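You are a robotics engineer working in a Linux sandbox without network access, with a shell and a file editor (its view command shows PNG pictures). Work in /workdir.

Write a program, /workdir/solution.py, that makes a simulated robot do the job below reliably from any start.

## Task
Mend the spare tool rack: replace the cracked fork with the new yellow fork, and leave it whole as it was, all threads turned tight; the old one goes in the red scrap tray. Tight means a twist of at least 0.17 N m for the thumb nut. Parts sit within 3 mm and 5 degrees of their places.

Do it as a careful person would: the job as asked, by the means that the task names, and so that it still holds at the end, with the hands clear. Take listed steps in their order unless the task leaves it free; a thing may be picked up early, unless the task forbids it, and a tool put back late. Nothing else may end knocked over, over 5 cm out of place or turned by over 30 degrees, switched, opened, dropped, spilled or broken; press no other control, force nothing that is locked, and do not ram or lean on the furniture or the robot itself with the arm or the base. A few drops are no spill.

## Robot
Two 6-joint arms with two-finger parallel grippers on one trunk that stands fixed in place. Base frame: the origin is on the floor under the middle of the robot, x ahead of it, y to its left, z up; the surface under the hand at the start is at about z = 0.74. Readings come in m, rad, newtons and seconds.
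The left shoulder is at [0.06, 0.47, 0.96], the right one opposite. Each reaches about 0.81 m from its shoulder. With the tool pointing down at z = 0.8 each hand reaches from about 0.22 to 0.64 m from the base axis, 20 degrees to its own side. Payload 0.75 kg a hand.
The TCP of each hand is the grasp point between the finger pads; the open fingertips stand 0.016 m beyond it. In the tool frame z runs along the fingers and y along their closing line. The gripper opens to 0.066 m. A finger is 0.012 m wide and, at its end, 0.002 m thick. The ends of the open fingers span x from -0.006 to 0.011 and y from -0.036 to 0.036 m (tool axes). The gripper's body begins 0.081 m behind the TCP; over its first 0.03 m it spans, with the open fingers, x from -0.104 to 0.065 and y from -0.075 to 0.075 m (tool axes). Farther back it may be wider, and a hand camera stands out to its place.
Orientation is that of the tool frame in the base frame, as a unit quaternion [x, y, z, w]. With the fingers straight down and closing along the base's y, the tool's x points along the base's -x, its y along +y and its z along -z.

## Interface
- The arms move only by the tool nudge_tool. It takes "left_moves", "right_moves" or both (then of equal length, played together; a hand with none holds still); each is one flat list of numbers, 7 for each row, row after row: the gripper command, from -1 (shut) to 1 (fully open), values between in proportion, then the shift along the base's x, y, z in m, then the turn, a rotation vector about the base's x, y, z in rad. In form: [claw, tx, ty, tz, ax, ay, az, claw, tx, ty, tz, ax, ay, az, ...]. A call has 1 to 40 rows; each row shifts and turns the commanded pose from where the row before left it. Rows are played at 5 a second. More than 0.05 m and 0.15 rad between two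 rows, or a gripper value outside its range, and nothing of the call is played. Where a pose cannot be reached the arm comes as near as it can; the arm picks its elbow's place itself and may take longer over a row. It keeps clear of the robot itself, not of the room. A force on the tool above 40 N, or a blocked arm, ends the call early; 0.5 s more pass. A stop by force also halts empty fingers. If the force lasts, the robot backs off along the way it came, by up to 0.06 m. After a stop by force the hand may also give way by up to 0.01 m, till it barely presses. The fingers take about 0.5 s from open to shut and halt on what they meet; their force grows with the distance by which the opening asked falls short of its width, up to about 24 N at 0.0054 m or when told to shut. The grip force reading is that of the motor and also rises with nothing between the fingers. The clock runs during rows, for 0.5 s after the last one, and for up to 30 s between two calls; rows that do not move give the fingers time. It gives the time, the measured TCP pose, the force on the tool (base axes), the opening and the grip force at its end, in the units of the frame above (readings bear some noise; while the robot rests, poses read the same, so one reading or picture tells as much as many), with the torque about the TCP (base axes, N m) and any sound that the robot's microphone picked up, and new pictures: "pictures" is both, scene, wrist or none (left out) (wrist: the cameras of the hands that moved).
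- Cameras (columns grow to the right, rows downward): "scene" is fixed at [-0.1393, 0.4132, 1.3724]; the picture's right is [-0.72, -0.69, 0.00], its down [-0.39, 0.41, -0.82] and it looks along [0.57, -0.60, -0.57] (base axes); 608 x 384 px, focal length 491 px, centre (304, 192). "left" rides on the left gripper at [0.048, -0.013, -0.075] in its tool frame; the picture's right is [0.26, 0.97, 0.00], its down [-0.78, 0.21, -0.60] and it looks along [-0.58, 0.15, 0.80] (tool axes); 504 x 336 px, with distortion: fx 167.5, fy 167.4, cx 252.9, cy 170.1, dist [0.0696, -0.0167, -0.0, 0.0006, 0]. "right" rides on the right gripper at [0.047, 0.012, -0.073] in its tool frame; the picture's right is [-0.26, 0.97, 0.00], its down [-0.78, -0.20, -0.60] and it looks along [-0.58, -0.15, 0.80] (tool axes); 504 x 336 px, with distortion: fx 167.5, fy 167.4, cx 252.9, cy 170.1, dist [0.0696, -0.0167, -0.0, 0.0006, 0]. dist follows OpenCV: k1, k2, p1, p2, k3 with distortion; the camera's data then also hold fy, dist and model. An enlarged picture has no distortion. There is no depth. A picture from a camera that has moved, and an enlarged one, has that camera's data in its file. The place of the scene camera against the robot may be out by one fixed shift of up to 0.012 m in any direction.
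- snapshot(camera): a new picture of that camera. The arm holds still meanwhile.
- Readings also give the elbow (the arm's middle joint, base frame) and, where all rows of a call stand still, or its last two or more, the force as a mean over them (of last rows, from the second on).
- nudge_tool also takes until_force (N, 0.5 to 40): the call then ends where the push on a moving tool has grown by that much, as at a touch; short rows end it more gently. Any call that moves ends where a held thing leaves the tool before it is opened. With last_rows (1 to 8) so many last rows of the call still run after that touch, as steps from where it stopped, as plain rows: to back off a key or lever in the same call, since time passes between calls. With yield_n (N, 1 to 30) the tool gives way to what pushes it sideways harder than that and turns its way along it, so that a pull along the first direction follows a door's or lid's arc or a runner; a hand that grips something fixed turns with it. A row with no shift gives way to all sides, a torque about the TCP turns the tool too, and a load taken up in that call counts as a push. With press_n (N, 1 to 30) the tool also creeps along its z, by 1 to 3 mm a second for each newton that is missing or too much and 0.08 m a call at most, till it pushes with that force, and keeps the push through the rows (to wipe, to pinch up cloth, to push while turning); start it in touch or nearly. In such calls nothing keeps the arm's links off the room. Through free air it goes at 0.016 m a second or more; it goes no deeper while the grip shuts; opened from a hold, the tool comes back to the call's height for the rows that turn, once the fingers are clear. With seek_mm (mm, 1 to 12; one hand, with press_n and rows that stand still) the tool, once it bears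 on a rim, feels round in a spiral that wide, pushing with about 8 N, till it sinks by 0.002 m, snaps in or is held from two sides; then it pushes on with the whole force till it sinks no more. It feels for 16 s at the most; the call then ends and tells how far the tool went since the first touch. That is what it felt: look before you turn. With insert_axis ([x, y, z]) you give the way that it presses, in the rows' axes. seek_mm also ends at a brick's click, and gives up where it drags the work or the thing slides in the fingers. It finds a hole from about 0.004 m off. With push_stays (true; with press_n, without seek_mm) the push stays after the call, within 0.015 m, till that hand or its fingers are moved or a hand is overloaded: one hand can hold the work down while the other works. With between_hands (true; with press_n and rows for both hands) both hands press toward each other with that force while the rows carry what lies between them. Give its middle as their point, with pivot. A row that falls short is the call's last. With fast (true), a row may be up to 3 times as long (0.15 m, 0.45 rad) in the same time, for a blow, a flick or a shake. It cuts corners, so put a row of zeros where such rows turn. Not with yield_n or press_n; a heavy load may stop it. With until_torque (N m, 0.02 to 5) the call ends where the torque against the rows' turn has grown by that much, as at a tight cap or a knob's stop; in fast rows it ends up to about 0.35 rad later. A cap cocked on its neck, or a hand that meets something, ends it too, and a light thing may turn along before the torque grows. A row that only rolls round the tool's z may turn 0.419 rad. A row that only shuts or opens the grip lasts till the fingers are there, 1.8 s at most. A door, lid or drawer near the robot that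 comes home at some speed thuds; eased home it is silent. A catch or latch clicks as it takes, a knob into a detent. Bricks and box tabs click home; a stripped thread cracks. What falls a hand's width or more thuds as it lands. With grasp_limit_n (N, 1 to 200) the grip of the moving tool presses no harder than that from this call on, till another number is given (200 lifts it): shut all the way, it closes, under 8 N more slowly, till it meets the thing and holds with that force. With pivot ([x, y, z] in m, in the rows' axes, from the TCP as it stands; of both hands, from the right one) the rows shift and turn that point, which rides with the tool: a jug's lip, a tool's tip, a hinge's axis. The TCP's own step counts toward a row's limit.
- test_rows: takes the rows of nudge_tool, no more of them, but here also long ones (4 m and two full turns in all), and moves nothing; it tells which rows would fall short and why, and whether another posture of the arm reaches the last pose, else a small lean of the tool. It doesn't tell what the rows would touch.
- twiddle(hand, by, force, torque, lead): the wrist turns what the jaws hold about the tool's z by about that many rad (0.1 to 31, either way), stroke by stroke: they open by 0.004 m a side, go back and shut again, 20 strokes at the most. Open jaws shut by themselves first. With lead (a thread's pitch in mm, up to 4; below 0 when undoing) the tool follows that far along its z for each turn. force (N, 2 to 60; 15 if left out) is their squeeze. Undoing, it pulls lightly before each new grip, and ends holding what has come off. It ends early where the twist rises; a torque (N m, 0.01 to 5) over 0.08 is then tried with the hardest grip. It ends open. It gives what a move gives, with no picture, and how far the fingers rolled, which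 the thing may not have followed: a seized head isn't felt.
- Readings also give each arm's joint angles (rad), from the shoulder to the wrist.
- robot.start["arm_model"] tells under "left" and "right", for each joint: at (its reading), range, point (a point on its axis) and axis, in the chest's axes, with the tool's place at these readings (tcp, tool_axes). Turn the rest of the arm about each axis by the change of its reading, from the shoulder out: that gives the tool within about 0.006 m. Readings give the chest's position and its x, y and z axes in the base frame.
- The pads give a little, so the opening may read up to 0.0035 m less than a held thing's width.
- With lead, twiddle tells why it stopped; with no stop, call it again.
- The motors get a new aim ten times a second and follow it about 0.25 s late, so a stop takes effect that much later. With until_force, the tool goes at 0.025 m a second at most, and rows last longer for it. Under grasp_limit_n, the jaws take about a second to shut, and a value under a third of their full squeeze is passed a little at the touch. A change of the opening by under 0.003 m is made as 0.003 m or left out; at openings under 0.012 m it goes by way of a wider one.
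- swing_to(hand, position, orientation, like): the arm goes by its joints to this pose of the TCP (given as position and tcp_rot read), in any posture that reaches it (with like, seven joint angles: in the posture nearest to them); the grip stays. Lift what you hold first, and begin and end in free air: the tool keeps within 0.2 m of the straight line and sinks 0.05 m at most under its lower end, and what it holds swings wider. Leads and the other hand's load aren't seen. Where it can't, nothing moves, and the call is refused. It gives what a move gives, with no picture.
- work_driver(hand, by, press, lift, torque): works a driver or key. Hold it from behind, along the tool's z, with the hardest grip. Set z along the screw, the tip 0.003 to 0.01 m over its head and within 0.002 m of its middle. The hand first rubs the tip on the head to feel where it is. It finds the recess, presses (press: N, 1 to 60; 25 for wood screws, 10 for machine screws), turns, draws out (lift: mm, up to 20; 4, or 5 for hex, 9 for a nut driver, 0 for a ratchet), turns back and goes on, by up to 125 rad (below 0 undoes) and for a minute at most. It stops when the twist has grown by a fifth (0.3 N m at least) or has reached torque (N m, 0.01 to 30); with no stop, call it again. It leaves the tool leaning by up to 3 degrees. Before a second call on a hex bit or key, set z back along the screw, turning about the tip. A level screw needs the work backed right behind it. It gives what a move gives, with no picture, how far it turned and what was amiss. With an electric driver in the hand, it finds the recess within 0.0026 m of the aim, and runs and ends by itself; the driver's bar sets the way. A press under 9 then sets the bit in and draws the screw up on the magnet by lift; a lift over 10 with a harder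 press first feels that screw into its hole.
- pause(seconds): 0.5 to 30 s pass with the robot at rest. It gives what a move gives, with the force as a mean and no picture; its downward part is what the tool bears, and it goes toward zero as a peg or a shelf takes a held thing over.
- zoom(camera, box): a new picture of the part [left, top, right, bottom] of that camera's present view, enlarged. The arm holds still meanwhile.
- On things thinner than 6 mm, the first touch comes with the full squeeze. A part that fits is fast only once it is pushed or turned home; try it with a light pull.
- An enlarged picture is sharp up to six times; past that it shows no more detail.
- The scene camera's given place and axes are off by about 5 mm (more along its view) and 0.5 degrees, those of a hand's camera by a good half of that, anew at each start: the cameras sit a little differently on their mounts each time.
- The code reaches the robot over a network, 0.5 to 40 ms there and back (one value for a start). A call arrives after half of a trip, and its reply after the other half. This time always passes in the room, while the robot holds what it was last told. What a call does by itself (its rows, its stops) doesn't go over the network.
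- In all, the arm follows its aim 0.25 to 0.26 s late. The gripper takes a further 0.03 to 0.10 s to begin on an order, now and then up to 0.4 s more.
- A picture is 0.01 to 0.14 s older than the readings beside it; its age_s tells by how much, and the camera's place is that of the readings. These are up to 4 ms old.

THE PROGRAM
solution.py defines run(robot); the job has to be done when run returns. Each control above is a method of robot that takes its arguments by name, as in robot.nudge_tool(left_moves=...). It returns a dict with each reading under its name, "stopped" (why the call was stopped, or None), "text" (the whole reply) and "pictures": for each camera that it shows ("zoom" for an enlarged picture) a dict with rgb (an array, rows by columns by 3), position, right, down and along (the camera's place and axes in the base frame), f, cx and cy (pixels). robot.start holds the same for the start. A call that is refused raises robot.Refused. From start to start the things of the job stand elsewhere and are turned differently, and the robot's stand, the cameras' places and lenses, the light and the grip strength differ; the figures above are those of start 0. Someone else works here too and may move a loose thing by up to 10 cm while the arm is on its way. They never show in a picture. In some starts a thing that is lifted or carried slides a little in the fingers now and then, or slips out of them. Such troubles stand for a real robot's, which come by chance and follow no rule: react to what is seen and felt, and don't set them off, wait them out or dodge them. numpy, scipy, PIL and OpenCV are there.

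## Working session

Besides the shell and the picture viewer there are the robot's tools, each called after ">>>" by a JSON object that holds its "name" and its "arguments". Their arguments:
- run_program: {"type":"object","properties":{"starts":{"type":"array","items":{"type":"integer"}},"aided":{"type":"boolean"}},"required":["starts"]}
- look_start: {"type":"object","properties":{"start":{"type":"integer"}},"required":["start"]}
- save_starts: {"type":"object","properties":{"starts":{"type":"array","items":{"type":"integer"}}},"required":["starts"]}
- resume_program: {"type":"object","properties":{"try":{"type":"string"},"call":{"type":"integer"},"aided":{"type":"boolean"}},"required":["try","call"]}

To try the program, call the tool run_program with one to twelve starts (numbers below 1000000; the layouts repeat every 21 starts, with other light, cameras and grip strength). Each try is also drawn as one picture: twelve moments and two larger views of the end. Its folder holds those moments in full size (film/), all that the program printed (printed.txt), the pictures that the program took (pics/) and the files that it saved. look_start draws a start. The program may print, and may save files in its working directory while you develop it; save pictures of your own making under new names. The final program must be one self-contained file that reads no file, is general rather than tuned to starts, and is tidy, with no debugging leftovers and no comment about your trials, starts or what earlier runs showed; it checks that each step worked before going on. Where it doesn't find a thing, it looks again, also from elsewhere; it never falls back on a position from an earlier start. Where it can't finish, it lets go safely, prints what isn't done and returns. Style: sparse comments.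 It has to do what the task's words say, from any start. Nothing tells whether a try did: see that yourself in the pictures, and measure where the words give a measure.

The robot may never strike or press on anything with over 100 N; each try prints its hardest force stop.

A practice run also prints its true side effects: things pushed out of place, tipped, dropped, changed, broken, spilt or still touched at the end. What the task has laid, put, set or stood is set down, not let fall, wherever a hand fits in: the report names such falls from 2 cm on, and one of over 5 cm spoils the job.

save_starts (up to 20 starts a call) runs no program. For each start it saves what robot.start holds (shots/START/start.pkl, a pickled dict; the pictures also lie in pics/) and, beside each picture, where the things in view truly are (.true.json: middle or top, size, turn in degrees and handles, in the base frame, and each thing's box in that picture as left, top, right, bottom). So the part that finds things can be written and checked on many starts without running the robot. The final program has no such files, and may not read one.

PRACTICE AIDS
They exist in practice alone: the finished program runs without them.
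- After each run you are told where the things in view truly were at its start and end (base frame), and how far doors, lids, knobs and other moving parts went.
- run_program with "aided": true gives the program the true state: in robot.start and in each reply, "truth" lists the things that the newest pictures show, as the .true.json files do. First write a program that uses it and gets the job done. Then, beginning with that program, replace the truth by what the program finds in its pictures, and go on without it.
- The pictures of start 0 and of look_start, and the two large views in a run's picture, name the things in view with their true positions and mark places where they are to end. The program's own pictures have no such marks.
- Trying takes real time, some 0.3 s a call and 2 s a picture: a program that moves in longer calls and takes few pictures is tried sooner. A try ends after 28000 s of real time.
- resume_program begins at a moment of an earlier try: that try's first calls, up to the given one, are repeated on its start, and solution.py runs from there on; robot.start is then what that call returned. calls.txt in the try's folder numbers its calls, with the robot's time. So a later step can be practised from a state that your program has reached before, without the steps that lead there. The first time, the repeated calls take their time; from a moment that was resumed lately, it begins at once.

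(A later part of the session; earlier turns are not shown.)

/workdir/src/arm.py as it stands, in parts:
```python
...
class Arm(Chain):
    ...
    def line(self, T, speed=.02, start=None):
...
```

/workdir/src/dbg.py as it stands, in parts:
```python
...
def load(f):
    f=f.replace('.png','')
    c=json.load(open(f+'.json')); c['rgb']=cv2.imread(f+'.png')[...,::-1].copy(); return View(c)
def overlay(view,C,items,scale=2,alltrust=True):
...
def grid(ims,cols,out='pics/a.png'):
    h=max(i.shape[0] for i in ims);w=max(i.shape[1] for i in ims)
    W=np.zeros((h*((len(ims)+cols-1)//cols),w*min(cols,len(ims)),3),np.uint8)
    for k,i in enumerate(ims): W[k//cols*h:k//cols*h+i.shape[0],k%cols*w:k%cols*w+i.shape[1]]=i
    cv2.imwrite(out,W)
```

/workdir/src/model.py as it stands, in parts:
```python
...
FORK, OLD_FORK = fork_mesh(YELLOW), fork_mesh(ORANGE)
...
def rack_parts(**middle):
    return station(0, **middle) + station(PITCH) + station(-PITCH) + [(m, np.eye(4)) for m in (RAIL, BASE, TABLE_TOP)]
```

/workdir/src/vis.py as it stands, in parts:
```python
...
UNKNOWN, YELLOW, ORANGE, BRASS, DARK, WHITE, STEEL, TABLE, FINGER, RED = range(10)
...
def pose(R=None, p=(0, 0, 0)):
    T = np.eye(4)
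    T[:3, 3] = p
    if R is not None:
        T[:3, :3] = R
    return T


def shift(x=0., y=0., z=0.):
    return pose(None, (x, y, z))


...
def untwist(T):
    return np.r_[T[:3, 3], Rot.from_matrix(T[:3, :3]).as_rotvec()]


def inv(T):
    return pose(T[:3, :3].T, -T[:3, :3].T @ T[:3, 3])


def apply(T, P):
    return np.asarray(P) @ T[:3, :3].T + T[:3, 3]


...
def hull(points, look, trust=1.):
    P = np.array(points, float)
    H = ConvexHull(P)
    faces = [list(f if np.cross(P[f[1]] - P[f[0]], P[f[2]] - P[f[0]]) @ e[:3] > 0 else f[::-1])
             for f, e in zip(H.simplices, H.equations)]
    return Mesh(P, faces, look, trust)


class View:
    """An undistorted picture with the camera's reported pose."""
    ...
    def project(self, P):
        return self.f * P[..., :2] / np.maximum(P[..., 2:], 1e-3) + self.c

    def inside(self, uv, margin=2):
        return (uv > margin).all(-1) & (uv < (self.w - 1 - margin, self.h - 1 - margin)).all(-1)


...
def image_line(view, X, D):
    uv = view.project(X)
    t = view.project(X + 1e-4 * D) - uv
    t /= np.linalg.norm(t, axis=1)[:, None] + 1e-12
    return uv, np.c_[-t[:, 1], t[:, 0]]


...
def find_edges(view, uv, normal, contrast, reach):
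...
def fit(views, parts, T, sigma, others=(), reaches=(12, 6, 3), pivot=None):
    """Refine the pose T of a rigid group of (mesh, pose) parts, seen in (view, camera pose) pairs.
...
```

>>> {"name": "run_program", "arguments": {"starts": [0,7], "aided": true}}

```text
start 0: the program ran to its end; ended at 168 s after 186 calls; force stops 0; side effects: none; picture: runs/007_start0/film.png
truly, at the start (base frame, m): yellow fork middle [0.447, 0.111, 0.849], turned 90.0 degrees; clamp strip middle [0.465, 0.111, 0.858], turned -90.0 degrees; spare tool holder middle [0.408, 0.111, 0.849], turned -90.0 degrees; yellow fork middle [0.34, 0.101, 0.744], turned 54.0 degrees; clamp strip middle [0.465, 0.003, 0.858], turned -90.0 degrees; spare tool holder middle [0.408, 0.003, 0.849], turned -90.0 degrees; yellow fork middle [0.447, -0.106, 0.849], turned 90.0 degrees; clamp strip middle [0.465, -0.106, 0.858], turned -90.0 degrees; spare tool holder middle [0.408, -0.106, 0.849], turned -90.0 degrees; thumb nut middle [0.465, 0.134, 0.869], turned -90.0 degrees; thumb nut middle [0.465, 0.09, 0.869], turned -90.0 degrees; thumb nut middle [0.465, 0.025, 0.869], turned -90.0 degrees; thumb nut middle [0.465, -0.019, 0.869], turned -90.0 degrees; thumb nut middle [0.465, -0.083, 0.869], turned -90.0 degrees; thumb nut middle [0.465, -0.127, 0.869], turned -90.0 degrees; cracked fork middle [0.447, 0.003, 0.849], turned 90.0 degrees
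truly, at the end (base frame, m): yellow fork middle [0.447, 0.111, 0.849], turned 90.0 degrees; clamp strip middle [0.465, 0.111, 0.858], turned -90.0 degrees; spare tool holder middle [0.408, 0.111, 0.849], turned -90.0 degrees; yellow fork middle [0.34, 0.101, 0.744], turned 54.0 degrees; clamp strip middle [0.465, 0.003, 0.858], turned -90.0 degrees; spare tool holder middle [0.408, 0.003, 0.849], turned -90.0 degrees; yellow fork middle [0.447, -0.106, 0.849], turned 90.0 degrees; clamp strip middle [0.465, -0.106, 0.858], turned -90.0 degrees; spare tool holder middle [0.408, -0.106, 0.849], turned -90.0 degrees; thumb nut middle [0.465, 0.134, 0.869], turned -90.0 degrees; thumb nut middle [0.465, 0.09, 0.869], turned -90.0 degrees; thumb nut middle [0.465, 0.025, 0.869], turned -90.0 degrees; thumb nut middle [0.465, -0.019, 0.869], turned -90.0 degrees; thumb nut middle [0.465, -0.083, 0.869], turned -90.0 degrees; thumb nut middle [0.465, -0.127, 0.869], turned -90.0 degrees; cracked fork middle [0.447, 0.003, 0.849], turned 90.0 degrees
left (-0.12, 0, 0.13) 0 30 [ 0.7  1.3 -2.3] [0.4 0.4 0.6] 4.6 None
left (-0.06, 0, 0.13) 0 30 [0.3 0.7 0.1] [0.2 0.3 0.6] 4.5 None
left (-0.06, 0, 0.13) 30 35 [-1.1 -0.1 -0.1] [-0.6  0.3 -0.1] 4.6 None
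left (-0.06, 0, 0.13) -10 45 [ 0.2 -0.1 -0.9] [-0.1  0.2 -0.6] 4.6 None
left (-0.03, 0, 0.12) 20 50 [ 0.5  0.4 -0.3] [-0.3  0.2 -0.2] 2.8 None
left (-0.06, 0, 0.13) 45 25 [-0.2  0.6 -0.1] [0.  0.6 0.1] 0.9 None
left (-0.06, 0.03, 0.13) 0 30 [-0.8 -0.5  0.3] [ 0.4 -0.4  0.2] 4.5 None
left (-0.12, 0, 0.13) 0 30 [-0.2 -0.3 -1. ] [-0.2  0.  -0.9] 4.6 None
left (-0.14, 0, 0.05) 10 55 [ 1.8 -0.5  2.1] [1.3 0.8 0.1] 4.6 None
left (-0.14, 0, 0.04) 30 55 [ 1.3 -1.1  2.3] [-0.3  0.3 -0.1] 2.7 None
left (-0.14, 0, 0.05) 10 55 [ 0.4 -0.4 -0.1] [ 0.3 -0.4 -0.2] 0.9 None
left (-0.14, 0, 0.05) 0 20 [-0.7 -0.3 -1. ] [-0.6 -0.1  0.1] 2.7 None
left (-0.14, 0, 0.13) 0 30 [-0.4 -0.6  2.1] [0.8 0.2 0.2] 4.6 None
[[-3.  4.  4.  1. -3.  3.]
 [ 2. 46. 14.  6. -0. -0.]]
right (-0.12, 0, 0.13) 0 30 [-0.9 -0.3 -1.2] [0.2 0.  1.1] 4.7 None
right (-0.06, 0, 0.13) 0 30 [ 0.1 -2.4 -3. ] [ 0.2  0.1 -0.8] 4.6 None
right (-0.06, 0, 0.13) 30 35 [-1.5 -0.1  1.1] [0.1 0.6 0.1] 1.8 None
right (-0.06, 0, 0.13) -10 45 [-2.9 -0.2 -2.1] [-0.5 -0.2  0.2] 2.0 None
right (-0.03, 0, 0.12) 20 50 [ 1.  -0.5  0.3] [-1.1  0.3 -1.5] 4.6 None
right (-0.06, 0, 0.13) 45 25 [-1.   0.3  1.6] [ 0.  -0.5 -0.2] 1.8 None
right (-0.06, 0.03, 0.13) 0 30 [ 0.9 -0.1  0.6] [-0.5 -1.1 -1.7] 4.5 None
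right (-0.12, 0, 0.13) 0 30 [-2.1  0.6 -0.7] [-0.2  0.5  0.1] 3.7 None
right (-0.14, 0, 0.05) 10 55 [1.4 0.7 1.1] [-1.3  2.1  0.7] 4.6 None
right (-0.14, 0, 0.04) 30 55 [0.9 1.  3.4] [-0.1 -1.1 -1.3] 4.6 None
right (-0.14, 0, 0.05) 10 55 [-0.3 -1.2 -0.3] [ 1.1 -0.7 -2.3] 4.6 None
right (-0.14, 0, 0.05) 0 20 [0.3 1.5 0.1] [-0.4 -0.2 -0.2] 3.7 None
right (-0.14, 0, 0.13) 0 30 [-0.3  0.7  2.3] [-0.4  0.  -0.5] 3.7 None
[[-1.  4.  6.  0. -2.  1.]
 [ 4. 48. 15.  4.  6.  7.]]

start 7: the program ran to its end; ended at 171 s after 189 calls; force stops 0; side effects: none; picture: runs/007_start7/film.png
truly, at the start (base frame, m): yellow fork middle [0.497, 0.111, 0.849], turned 90.0 degrees; clamp strip middle [0.515, 0.111, 0.858], turned -90.0 degrees; spare tool holder middle [0.458, 0.111, 0.849], turned -90.0 degrees; yellow fork middle [0.374, 0.176, 0.744], turned -152.0 degrees; clamp strip middle [0.515, 0.003, 0.858], turned -90.0 degrees; spare tool holder middle [0.458, 0.003, 0.849], turned -90.0 degrees; yellow fork middle [0.497, -0.106, 0.849], turned 90.0 degrees; clamp strip middle [0.515, -0.106, 0.858], turned -90.0 degrees; spare tool holder middle [0.458, -0.106, 0.849], turned -90.0 degrees; thumb nut middle [0.515, 0.134, 0.869], turned -90.0 degrees; thumb nut middle [0.515, 0.09, 0.869], turned -90.0 degrees; thumb nut middle [0.515, 0.025, 0.869], turned -90.0 degrees; thumb nut middle [0.515, -0.019, 0.869], turned -90.0 degrees; thumb nut middle [0.515, -0.083, 0.869], turned -90.0 degrees; thumb nut middle [0.515, -0.127, 0.869], turned -90.0 degrees; cracked fork middle [0.497, 0.003, 0.849], turned 90.0 degrees
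truly, at the end (base frame, m): yellow fork middle [0.497, 0.111, 0.849], turned 90.0 degrees; clamp strip middle [0.515, 0.111, 0.858], turned -90.0 degrees; spare tool holder middle [0.458, 0.111, 0.849], turned -90.0 degrees; yellow fork middle [0.374, 0.176, 0.744], turned -152.0 degrees; clamp strip middle [0.515, 0.003, 0.858], turned -90.0 degrees; spare tool holder middle [0.458, 0.003, 0.849], turned -90.0 degrees; yellow fork middle [0.497, -0.106, 0.849], turned 90.0 degrees; clamp strip middle [0.515, -0.106, 0.858], turned -90.0 degrees; spare tool holder middle [0.458, -0.106, 0.849], turned -90.0 degrees; thumb nut middle [0.515, 0.134, 0.869], turned -90.0 degrees; thumb nut middle [0.515, 0.09, 0.869], turned -90.0 degrees; thumb nut middle [0.515, 0.025, 0.869], turned -90.0 degrees; thumb nut middle [0.515, -0.019, 0.869], turned -90.0 degrees; thumb nut middle [0.515, -0.083, 0.869], turned -90.0 degrees; cracked fork middle [0.497, 0.003, 0.849], turned 90.0 degrees; red scrap tray top [0.418, -0.277, 0.744], turned -90.0 degrees
left (-0.12, 0, 0.13) 0 30 [ 0.4  4.2 -2.3] [ 0.1 -0.4  0.5] 1.9 None
left (-0.06, 0, 0.13) 0 30 [-1.1  0.9 -1.9] [0.3 0.6 0.6] 4.7 None
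left (-0.06, 0, 0.13) 30 35 [-0.2 -0.2  2.2] [0.  0.5 0.3] 1.0 None
left (-0.06, 0, 0.13) -10 45 [-0.1 -0.3 -0.5] [-0.1  0.1 -0.9] 4.8 None
left (-0.03, 0, 0.12) 20 50 [ 0.1 -0.7  2.4] [-0.2 -1.7 -0.4] 4.7 None
left (-0.06, 0, 0.13) 45 25 [ 1.6 -0.5  3.4] [ 0.2 -1.5  2.2] 4.6 None
left (-0.06, 0.03, 0.13) 0 30 [-1.4 -1.5  0.2] [-0.1  0.3  0.4] 1.8 None
left (-0.12, 0, 0.13) 0 30 [ 0.3  0.  -0.1] [ 0.   0.5 -0.4] 4.6 None
left (-0.14, 0, 0.05) 10 55 [-0.3 -1.9 -1.1] [-0.7 -0.1  0.2] 4.6 None
left (-0.14, 0, 0.04) 30 55 [-0.3  2.3  1.5] [-1.   4.3 -4.8] 4.6 None
left (-0.14, 0, 0.05) 10 55 [ 0.1  0.7 -2.3] [-0.4  0.1  0.3] 3.6 None
left (-0.14, 0, 0.05) 0 20 [ 0.8  0.3 -1.8] [ 1.2 -0.8  3.4] 4.5 None
left (-0.14, 0, 0.13) 0 30 [ 0.6  0.4 -3.1] [-0.9 -0.1 -1.7] 4.5 None
[[-6.  6.  1.  3. -6. -1.]
 [ 1. 46. 14.  8.  1. -1.]]
right (-0.12, 0, 0.13) 0 30 [ 0.1 -0.9 -1.8] [-0.1  0.4 -0.5] 2.8 None
right (-0.06, 0, 0.13) 0 30 [-0.5 -2.6 -5.7] [ 1.1  0.7 -3. ] 4.7 None
right (-0.06, 0, 0.13) 30 35 [-0.1  1.4  3. ] [ 0.6 -0.6  2.3] 4.6 None
right (-0.06, 0, 0.13) -10 45 [-0.9  0.2 -0.5] [-0.4  0.4  0. ] 0.9 None
right (-0.03, 0, 0.12) 20 50 [ 0.3  0.5 -1.6] [ 0.   0.1 -0.4] 1.9 None
right (-0.06, 0, 0.13) 45 25 [-1.8 -0.4 -0.9] [1.4 0.6 1.3] 4.7 None
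right (-0.06, 0.03, 0.13) 0 30 [-0.3 -0.5 -2.2] [-0.2  0.6 -0.7] 4.7 None
right (-0.12, 0, 0.13) 0 30 [-1.2  0.7 -1.1] [-0.8 -1.5 -0.5] 4.6 None
right (-0.14, 0, 0.05) 10 55 [-1.8 -0.2  4. ] [0.8 2.1 3.3] 4.6 None
right (-0.14, 0, 0.04) 30 55 [-0.1  2.1  2.9] [-0.4 -0.4 -0.6] 4.7 None
right (-0.14, 0, 0.05) 10 55 [-0.5 -0.3 -1.8] [ 0.  -0.6 -0.9] 4.6 None
right (-0.14, 0, 0.05) 0 20 [ 1.1  0.3 -0.7] [0.3 0.1 0.3] 4.6 None
right (-0.14, 0, 0.13) 0 30 [1.2 0.5 0.8] [0.2 0.5 0.2] 1.8 None
[[-4.  4. -2.  2. -2. -7.]
 [ 2. 49. 11. 10.  4.  1.]]
```

```bash
cd /workdir; cat > /tmp/t.py <<'E'
import sys,time,pickle; sys.path.insert(0,'src')
from dbg import *
rack,data,logs=pickle.load(open('runs/007_start0/log.pkl','rb'))
L=[d for d in data if d['h']=='left']
ims=[d['pic']['rgb'][...,::-1] for d in L]
grid([ims[i] for i in (0,2,6,1,3,7,8,12,16)],3)
for d in L[:8]: print(d['w'],d['pic']['f'],d['pic']['cx'],d['pic']['cy'])
for h in ('left','right'):
  print(np.mean([inv(d['read'])@View(d['pic']).T for d in data if d['h']==h],0).round(4))
E
python3 /tmp/t.py
```

```text
0.0659 173.4 253.7 167.7
0.0659 496.8 246.2 234.3
0.04 173.4 253.7 167.7
0.04 496.8 246.2 234.3
0.0198 173.4 253.7 167.7
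0.0198 496.8 246.2 234.3
0.0 173.4 253.7 167.7
0.0 496.8 246.2 234.3
[[ 2.554e-01 -7.766e-01 -5.759e-01  4.720e-02]
 [ 9.668e-01  2.053e-01  1.519e-01 -1.240e-02]
 [ 3.000e-04 -5.956e-01  8.033e-01 -7.450e-02]
 [ 0.000e+00  0.000e+00  0.000e+00  1.000e+00]]
[[-2.566e-01 -7.765e-01 -5.755e-01  4.700e-02]
 [ 9.665e-01 -2.058e-01 -1.533e-01  1.210e-02]
 [ 6.000e-04 -5.956e-01  8.033e-01 -7.320e-02]
 [ 0.000e+00  0.000e+00  0.000e+00  1.000e+00]]
```

View /workdir/pics/a.png

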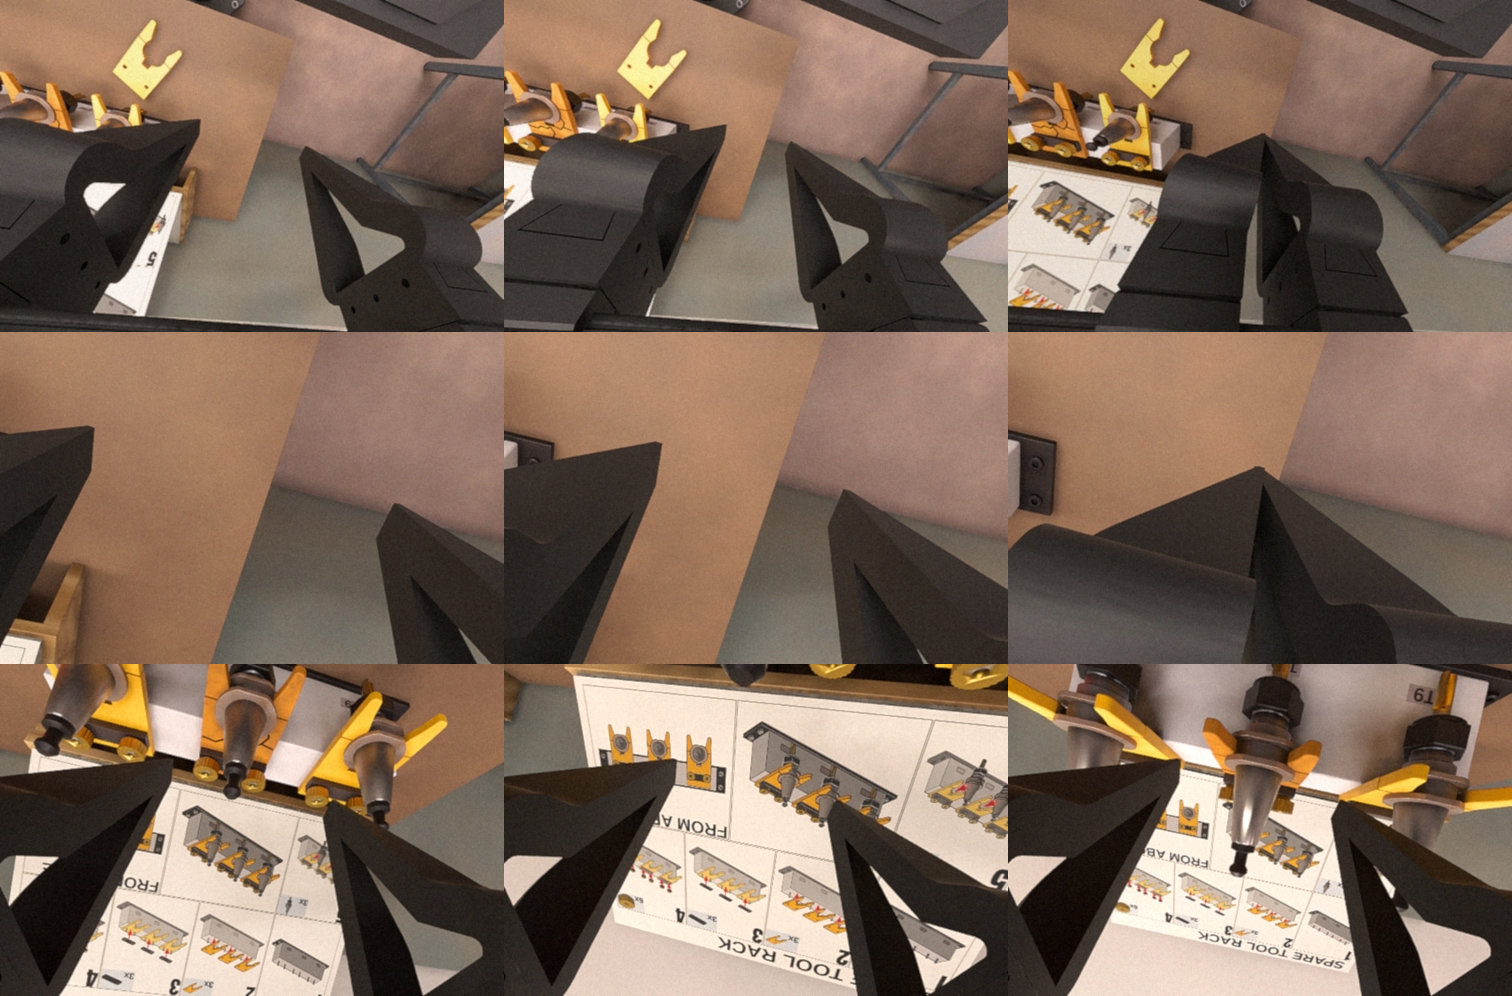

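```bash
cd /workdir; cat > /tmp/t.py <<'E'
import sys,time,pickle; sys.path.insert(0,'src')
from dbg import *
from scipy.optimize import least_squares
np.set_printoptions(precision=1,suppress=True,linewidth=200)
rack,data,logs=pickle.load(open('runs/007_start0/log.pkl','rb'))
L=[d for d in data if d['h']=='left']
def tri(obs):
    def res(X):
        r=[]
        for i,s,u,v in obs:
            d=L[i]; V=View(d['pic']); C=inv(d['read'])@V.T
            r+=list(V.project(apply(inv(C),[X[0],s*(X[1]+d['w']/2)+X[3],X[2]]))+.5-(u,v))
        return r+[X[3]*10]
    o=least_squares(res,[0,0,0,0.]); return o.x*1000,np.abs(o.fun).max().round(1)
print('near',tri([(1,-1,94,95),(3,-1,158,111),(1,1,394,171),(3,1,341,158)]))
print('far',tri([(1,-1,92,138),(3,-1,153,152),(1,1,377,207),(3,1,323,195)]))
print('base inner',tri([(0,-1,125,278),(2,-1,664-504,287),(0,1,327,293),(2,1,794-504,305)]))
ims=[cv2.resize(np.clip(255*(d['pic']['rgb'][...,::-1]/160.)**.7,0,255).astype('u1'),None,fx=1.8,fy=1.8,interpolation=cv2.INTER_CUBIC) for d in (L[0],L[2],L[4],L[6])]
for im in ims:
    for x in range(0,504,50): cv2.putText(im,'|%d'%x,(int(x*1.8)-2,10),0,.4,(255,0,0))
    for y in range(0,332,50): cv2.putText(im,'-%d'%y,(0,int(y*1.8)+3),0,.4,(255,0,0))
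grid(ims,2)
E
python3 /tmp/t.py
```

```text
near (array([ 3. ,  0.3, 23.1,  0.4]), np.float64(1.4))
far (array([-5.3, -0.7, 20.4,  0.1]), np.float64(1.9))
base inner (array([-27.3,   4.5, -50.6,  -1.2]), np.float64(7.3))
```

View /workdir/pics/a.png

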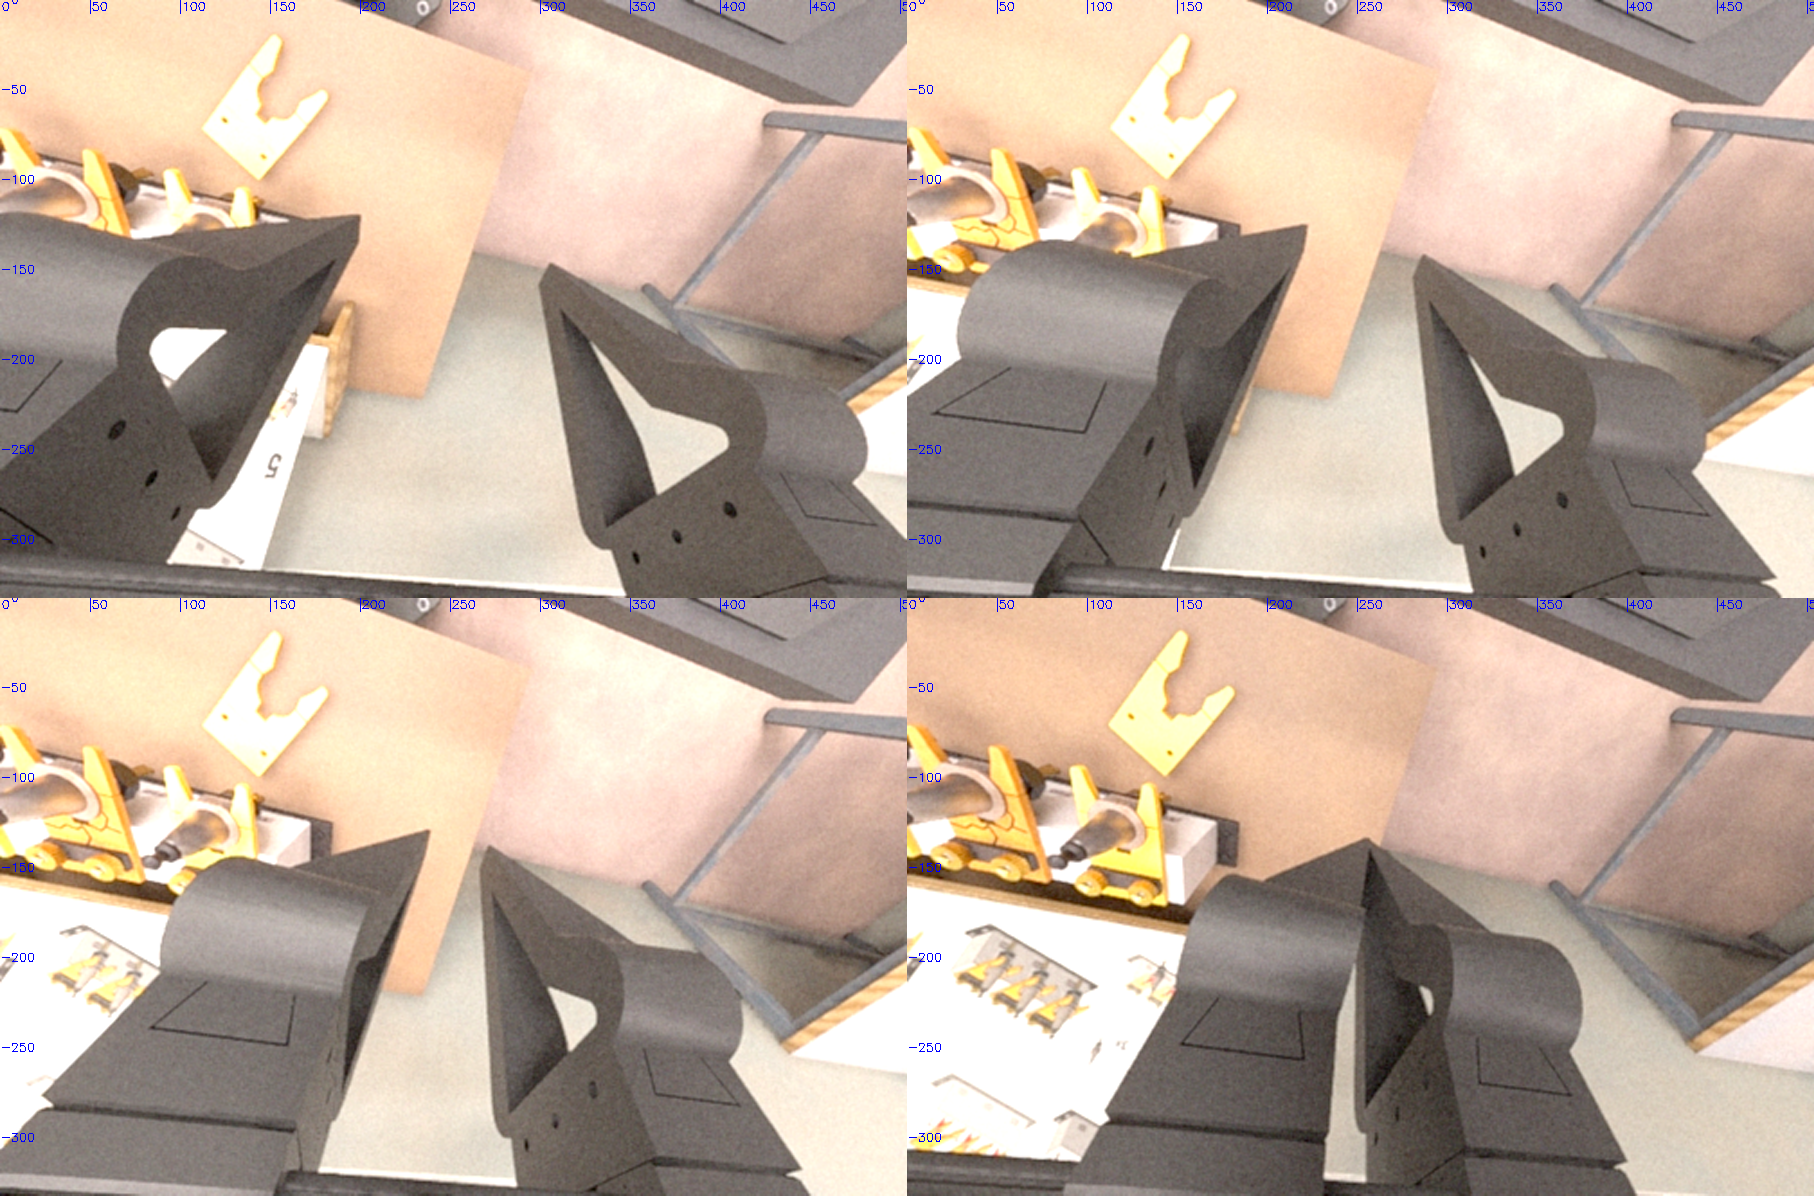

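```bash
cd /workdir; cat >> src/model.py <<'E'


def finger_cover(s):
    tip = [(x, s * y, 24) for x in (-7, 6) for y in (-1, 3)]
    root = [(x, s * y, -50) for x in (-24, 22) for y in (0, 24)]
    return [hull(tip + root, FINGER, 0), hull(root + [(x, s * y, z) for x, z in ((30, -42), (26, -80), (-20, -80)) for y in (1, 20)], FINGER, 0)]


COVERS = {s: finger_cover(s) for s in (-1, 1)}


def fingers(width):
    return [(m, shift(y=s * width / 2)) for s in (-1, 1) for m in COVERS[s]]
E
cat > /tmp/t.py <<'E'
import sys,time,pickle; sys.path.insert(0,'src')
from dbg import *
np.set_printoptions(precision=1,suppress=True,linewidth=200)
parts=rack_parts(fork=OLD_FORK)
ims=[]
for st in (0,7):
  rack,data,logs=pickle.load(open(f'runs/007_start{st}/log.pkl','rb'))
  for h in ('left','right'):
    E=np.eye(4)
    for k,d in enumerate([d for d in data if d['h']==h and d['tag']=='rack']):
        if k not in (0,7,8,9,10,11,12): continue
        v=View(d['pic']); read=d['read']
        oth=[(m,read@L) for m,L in fingers(d['w'])]
        T0=read@inv(E)@inv(read)@rack
        T,sh,sd=fit([(v,v.T)],parts,T0,[.006]*3+[.06]*3,oth,reaches=(30,20,12,6,3),pivot=inv(T0)@read)
        true=rack@inv(T)@read
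        if sh>.5: E=inv(read)@true
        print(st,h,k,'pos',1000*(true-read)[:3,3],'rot',np.degrees(untwist(inv(read)@true)[3:]),'share %.2f'%sh,sd[:3]*1000,np.degrees(sd[3:]),d['q'])
        if st==0 and h=='left': ims.append(overlay(v,v.T,[(m,T@L) for m,L in parts]+oth,1.2))
grid(ims[:6],3)
E
python3 /tmp/t.py
```

```text
0 left 0 pos [-4.9  3.1 -0.8] rot [-0.9  1.  -0.9] share 0.76 [1.2 1.1 0.6] [0.4 0.4 0.2] [ 1.2  0.5  1.2 -0.5  1.3  1.3]
0 left 7 pos [-5.5  4.  -0.8] rot [-0.7  1.  -0.8] share 0.76 [1.3 1.  0.7] [0.3 0.5 0.2] [ 1.2  0.5  1.2 -0.5  1.3  1.3]
0 left 8 pos [-5.4  8.2 -5.5] rot [-1.  -0.9 -0.3] share 0.72 [0.8 0.8 0.6] [0.4 0.5 0.2] [ 1.3  0.5  1.6 -1.2  0.9  1.9]
0 left 9 pos [-3.6 10.2 -4.7] rot [-1.4 -0.7 -0.7] share 0.62 [0.7 1.2 0.7] [0.6 0.4 0.4] [ 1.3  0.4  1.9 -1.6  0.6  2. ]
0 left 10 pos [-6.   7.7 -6.2] rot [-1.3 -1.4 -0.5] share 0.70 [0.8 0.9 0.7] [0.4 0.4 0.2] [ 1.3  0.5  1.6 -1.2  0.9  1.9]
0 left 11 pos [-8.2  5.1 -1.4] rot [-0.2 -1.4 -0.9] share 0.78 [1.2 0.9 1. ] [0.5 0.4 0.3] [ 1.2  0.6  1.3 -0.4  1.1  1.3]
0 left 12 pos [-8.3  5.  -2.8] rot [-0.4 -0.4 -0.3] share 0.79 [1.7 1.1 0.8] [0.4 0.6 0.3] [ 1.2  0.5  1.2 -0.5  1.3  1.3]
0 right 0 pos [-9.   1.2  4.2] rot [-1.2  1.7  1.9] share 0.72 [1.5 1.2 0.7] [0.4 0.6 0.2] [ 1.2  0.6  1.1 -0.5  1.3  1.3]
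0 right 7 pos [-10.5   1.1   3.9] rot [-1.4  1.3  1.8] share 0.77 [1.4 1.1 0.7] [0.4 0.5 0.2] [ 1.2  0.6  1.1 -0.5  1.3  1.3]
0 right 8 pos [-13.5  -2.2  -3.6] rot [-0.7 -0.6  2.1] share 0.73 [0.8 0.9 0.5] [0.4 0.4 0.2] [ 1.3  0.6  1.6 -1.2  0.9  1.9]
0 right 9 pos [-11.8  -5.2  -3. ] rot [-0.1 -1.1  1.6] share 0.54 [0.7 1.4 0.7] [0.6 0.4 0.4] [ 1.3  0.5  1.8 -1.5  0.6  2. ]
0 right 10 pos [-14.4  -1.5  -3.5] rot [-0.3 -0.9  2.3] share 0.72 [0.8 0.9 0.6] [0.4 0.4 0.2] [ 1.3  0.6  1.6 -1.2  0.9  1.9]
0 right 11 pos [-14.1   1.3   3.9] rot [-1.7 -0.9  1.8] share 0.69 [1.3 1.  1.1] [0.5 0.4 0.3] [ 1.2  0.6  1.2 -0.4  1.2  1.3]
0 right 12 pos [-13.8  -0.1   2.5] rot [-1.8 -0.3  1.5] share 0.78 [1.5 1.2 0.8] [0.4 0.5 0.3] [ 1.2  0.5  1.2 -0.5  1.3  1.3]
7 left 0 pos [ 4.4 10.9 -4.2] rot [-3.1  3.  -1.7] share 0.86 [1.2 1.  0.6] [0.3 0.5 0.2] [ 1.1  0.6  1.  -0.5  1.3  1.2]
7 left 7 pos [ 5.3 11.9 -3.4] rot [-2.8  3.6 -1.7] share 0.82 [1.4 0.9 0.6] [0.3 0.5 0.2] [ 1.1  0.6  1.  -0.5  1.3  1.2]
7 left 8 pos [13.3 14.6 -0.8] rot [-4.2 -0.4 -2. ] share 0.71 [0.7 0.6 0.7] [0.3 0.5 0.2] [ 1.2  0.6  1.6 -1.2  0.9  1.9]
7 left 9 pos [20.  12.5  1.8] rot [-4.3 -0.9 -2.5] share 0.78 [0.4 0.6 0.4] [0.3 0.4 0.2] [ 1.1  0.5  1.8 -1.6  0.5  2. ]
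7 left 10 pos [13.5 14.9 -1.1] rot [-4.1 -0.5 -1.9] share 0.71 [0.7 0.6 0.6] [0.4 0.5 0.2] [ 1.2  0.6  1.6 -1.2  0.9  1.9]
7 left 11 pos [ 2.8 12.7 -4.9] rot [-2.   1.4 -1.3] share 0.76 [0.9 0.7 0.8] [0.4 0.4 0.3] [ 1.1  0.7  1.1 -0.3  1.2  1.2]
7 left 12 pos [ 3.6 12.9 -4.6] rot [-2.7  2.1 -1.1] share 0.83 [1.4 1.  0.7] [0.3 0.5 0.3] [ 1.1  0.6  1.1 -0.5  1.3  1.2]
7 right 0 pos [2.9 0.3 0.2] rot [-0.3  0.2 -1.6] share 0.81 [1.  0.9 0.6] [0.3 0.4 0.2] [ 1.1  0.7  1.  -0.5  1.3  1.2]
7 right 7 pos [3.3 0.4 0.4] rot [-0.3  0.2 -1.7] share 0.82 [1.  0.9 0.6] [0.3 0.4 0.2] [ 1.1  0.6  1.  -0.5  1.3  1.2]
7 right 8 pos [0.2 2.5 1.6] rot [-0.3 -0.2 -1.5] share 0.76 [0.7 0.7 0.6] [0.3 0.4 0.2] [ 1.2  0.6  1.5 -1.2  0.9  1.8]
7 right 9 pos [-1.1  3.6  1. ] rot [ 0.  -0.3 -1.8] share 0.74 [0.8 0.8 0.7] [0.3 0.5 0.3] [ 1.2  0.5  1.8 -1.5  0.5  1.9]
7 right 10 pos [-0.3  2.7  0.9] rot [-0.  -0.7 -1.4] share 0.75 [0.9 0.7 0.5] [0.3 0.6 0.2] [ 1.2  0.6  1.5 -1.2  0.9  1.9]
7 right 11 pos [ 0.7  1.7 -2.6] rot [ 0.1 -1.6 -1.6] share 0.77 [1.1 0.8 0.8] [0.4 0.3 0.3] [ 1.1  0.7  1.1 -0.3  1.2  1.2]
7 right 12 pos [ 1.5  0.1 -0.7] rot [-0.4 -0.6 -2. ] share 0.87 [1.5 1.  0.6] [0.3 0.5 0.3] [ 1.1  0.6  1.  -0.5  1.3  1.2]
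```

View /workdir/pics/a.png

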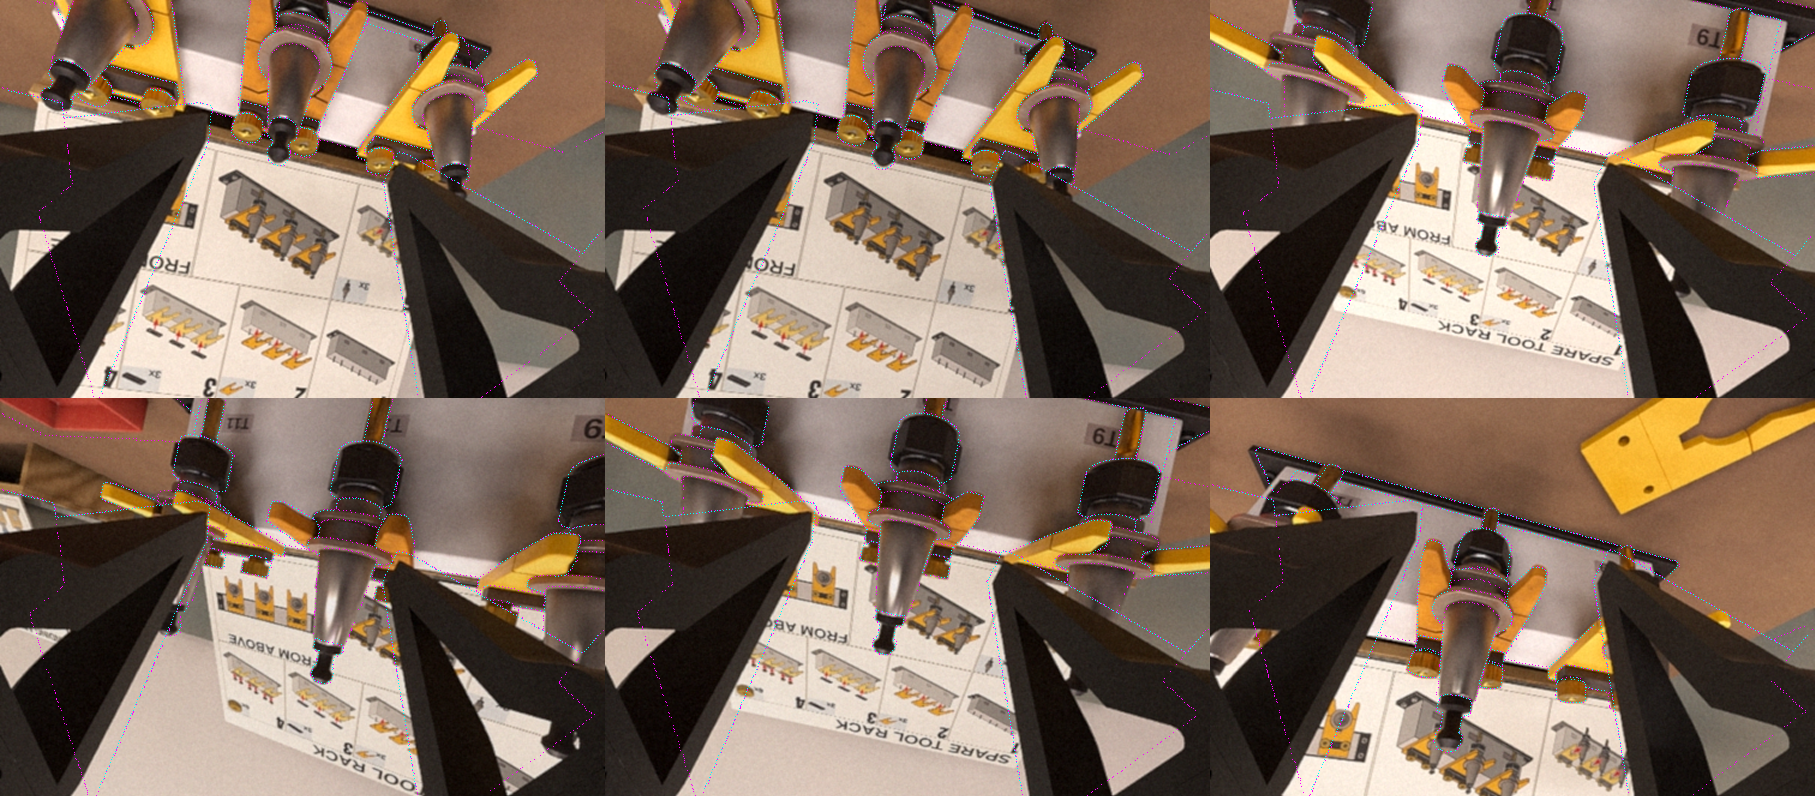

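```bash
cd /workdir; cat > /tmp/t.py <<'E'
import sys,time,pickle; sys.path.insert(0,'src')
from dbg import *
from scipy.optimize import least_squares
np.set_printoptions(precision=2,suppress=True,linewidth=200)
obs=[];hands=[]
for st in (0,7):
  rack,data,logs=pickle.load(open(f'runs/007_start{st}/log.pkl','rb'))
  for h in ('left','right'):
    hands.append((st,h))
    for d in data:
        if d['h']==h and d['w']>.01 and (d['tag']=='fingers2'):
            v=View(d['pic']); obs.append((len(hands)-1,v,inv(d['read'])@v.T,d['w']))
    for d in [d for d in data if d['h']==h and d['tag']=='rack'][2:5]:
            v=View(d['pic']); obs.append((len(hands)-1,v,inv(d['read'])@v.T,d['w']))
for st in range(20):
    if st in (0,7): continue
    S=pickle.load(open(f'shots/{st}/start.pkl','rb'))
    for h in ('left','right'):
        hands.append((st,h)); v=View(S['pictures'][h])
        obs.append((len(hands)-1,v,inv(pose(Rot.from_quat(S[h+'_tcp_rot']).as_matrix(),S[h+'_position']))@v.T,S[h+'_width']))
def lines(g,w):
    nx,y0,nz,t,fx,fz,ax,ay,bx,by=g
    out=[]
    for s in (-1,1):
        P=lambda x,y,z:np.array([x/1000,s*(y/1000+w/2),z/1000])
        ch=[P(ax,ay,-35),P(fx,y0,fz),P(nx,y0,nz),P(nx,y0+t,nz),P(bx,by,-15)]
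        out+=[(ch[i],ch[i+1])[::s] for i in range(4)]
    return out
g=np.array([4,0,20,1.5,-5.3,18,-21,3,13,17.]); off=np.zeros((len(hands),3))
for reach in (7,5,4,3,2,1.5):
    T=[]
    for k,v,C,w in obs:
        Ci=inv(shift(*off[k]/1000)@C); tt=[]
        for li,(a,b) in enumerate(lines(g,w)):
            n=(14,5,2,12)[li%4]; t=np.linspace(.12,.88,n)[:,None]
            X=apply(Ci,a+t*(b-a)); D=np.tile(Ci[:3,:3]@(b-a)/np.linalg.norm(b-a),(n,1))
            uv,nm=image_line(v,X,D); nm=-nm
            s,wt=find_edges(v,uv,nm,np.tile([0,-1.],(n,1)),int(max(3,reach*v.f/167)))
            tt.append(np.c_[uv+s[:,None]*nm,wt*v.inside(uv)*(1 if v.f>200 else .7)])
        T.append(tt)
    def res(x):
        g=x[:10];off=x[10:].reshape(-1,3); r=[]
        for (k,v,C,w),tt in zip(obs,T):
            Ci=inv(shift(*off[k]/1000)@C)
            E=v.project(apply(Ci,np.array(lines(g,w))))
            for (a,b),t in zip(E,tt):
                d=(b-a)/np.linalg.norm(b-a); r.append(((t[:,:2]-a)@[-d[1],d[0]])*t[:,2])
        return np.concatenate(r+[off.ravel()/6])
    o=least_squares(res,np.r_[g,off.ravel()],loss='cauchy',f_scale=reach/3,max_nfev=12)
    g=o.x[:10];off=o.x[10:].reshape(-1,3); print(g,np.median(abs(o.fun)))
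print(off[:4],off.mean(0),off.std(0),abs(off).max(0))
ims=[]
for k,v,C,w in [obs[i] for i in (0,2,3,6,18,21)]:
    im=v.rgb[...,::-1].copy()
    for a,b in v.project(apply(inv(shift(*off[k]/1000)@C),np.array(lines(g,w)))): cv2.line(im,tuple(np.round(a*16).astype(int)),tuple(np.round(b*16).astype(int)),(0,255,0),1,cv2.LINE_AA,4)
    ims.append(im)
grid(ims,3)
E
time python3 /tmp/t.py
```

```text
[  6.8   -0.04  16.96   2.38  -2.59  15.92 -22.09   5.46  12.7   17.57] 0.18992287474016445
[  7.38  -0.05  16.24   2.05  -2.37  15.91 -21.16   5.23  13.22  16.7 ] 0.1779861156398459
[  7.68  -0.05  15.6    1.94  -2.13  15.4  -20.61   5.13  13.34  16.46] 0.15585287994605462
[  7.74  -0.05  15.48   1.91  -2.07  15.31 -20.38   5.05  13.39  16.38] 0.14737979331966333
[  7.79  -0.04  15.33   1.93  -2.02  15.18 -20.2    5.01  13.49  16.14] 0.13863189523399644
[  7.8   -0.04  15.21   1.95  -2.    15.05 -20.08   4.98  13.55  15.96] 0.13037918862628806
[[ 4.69 -0.22 -7.16]
 [ 5.17  0.94 -7.84]
 [ 2.31 -2.83 -1.36]
 [-3.23  0.44  1.57]] [ 0.13  0.   -0.79] [2.07 1.54 3.47] [5.17 3.58 9.  ]
real	1m11.414s
user	1m21.517s
sys	0m0.452s
```

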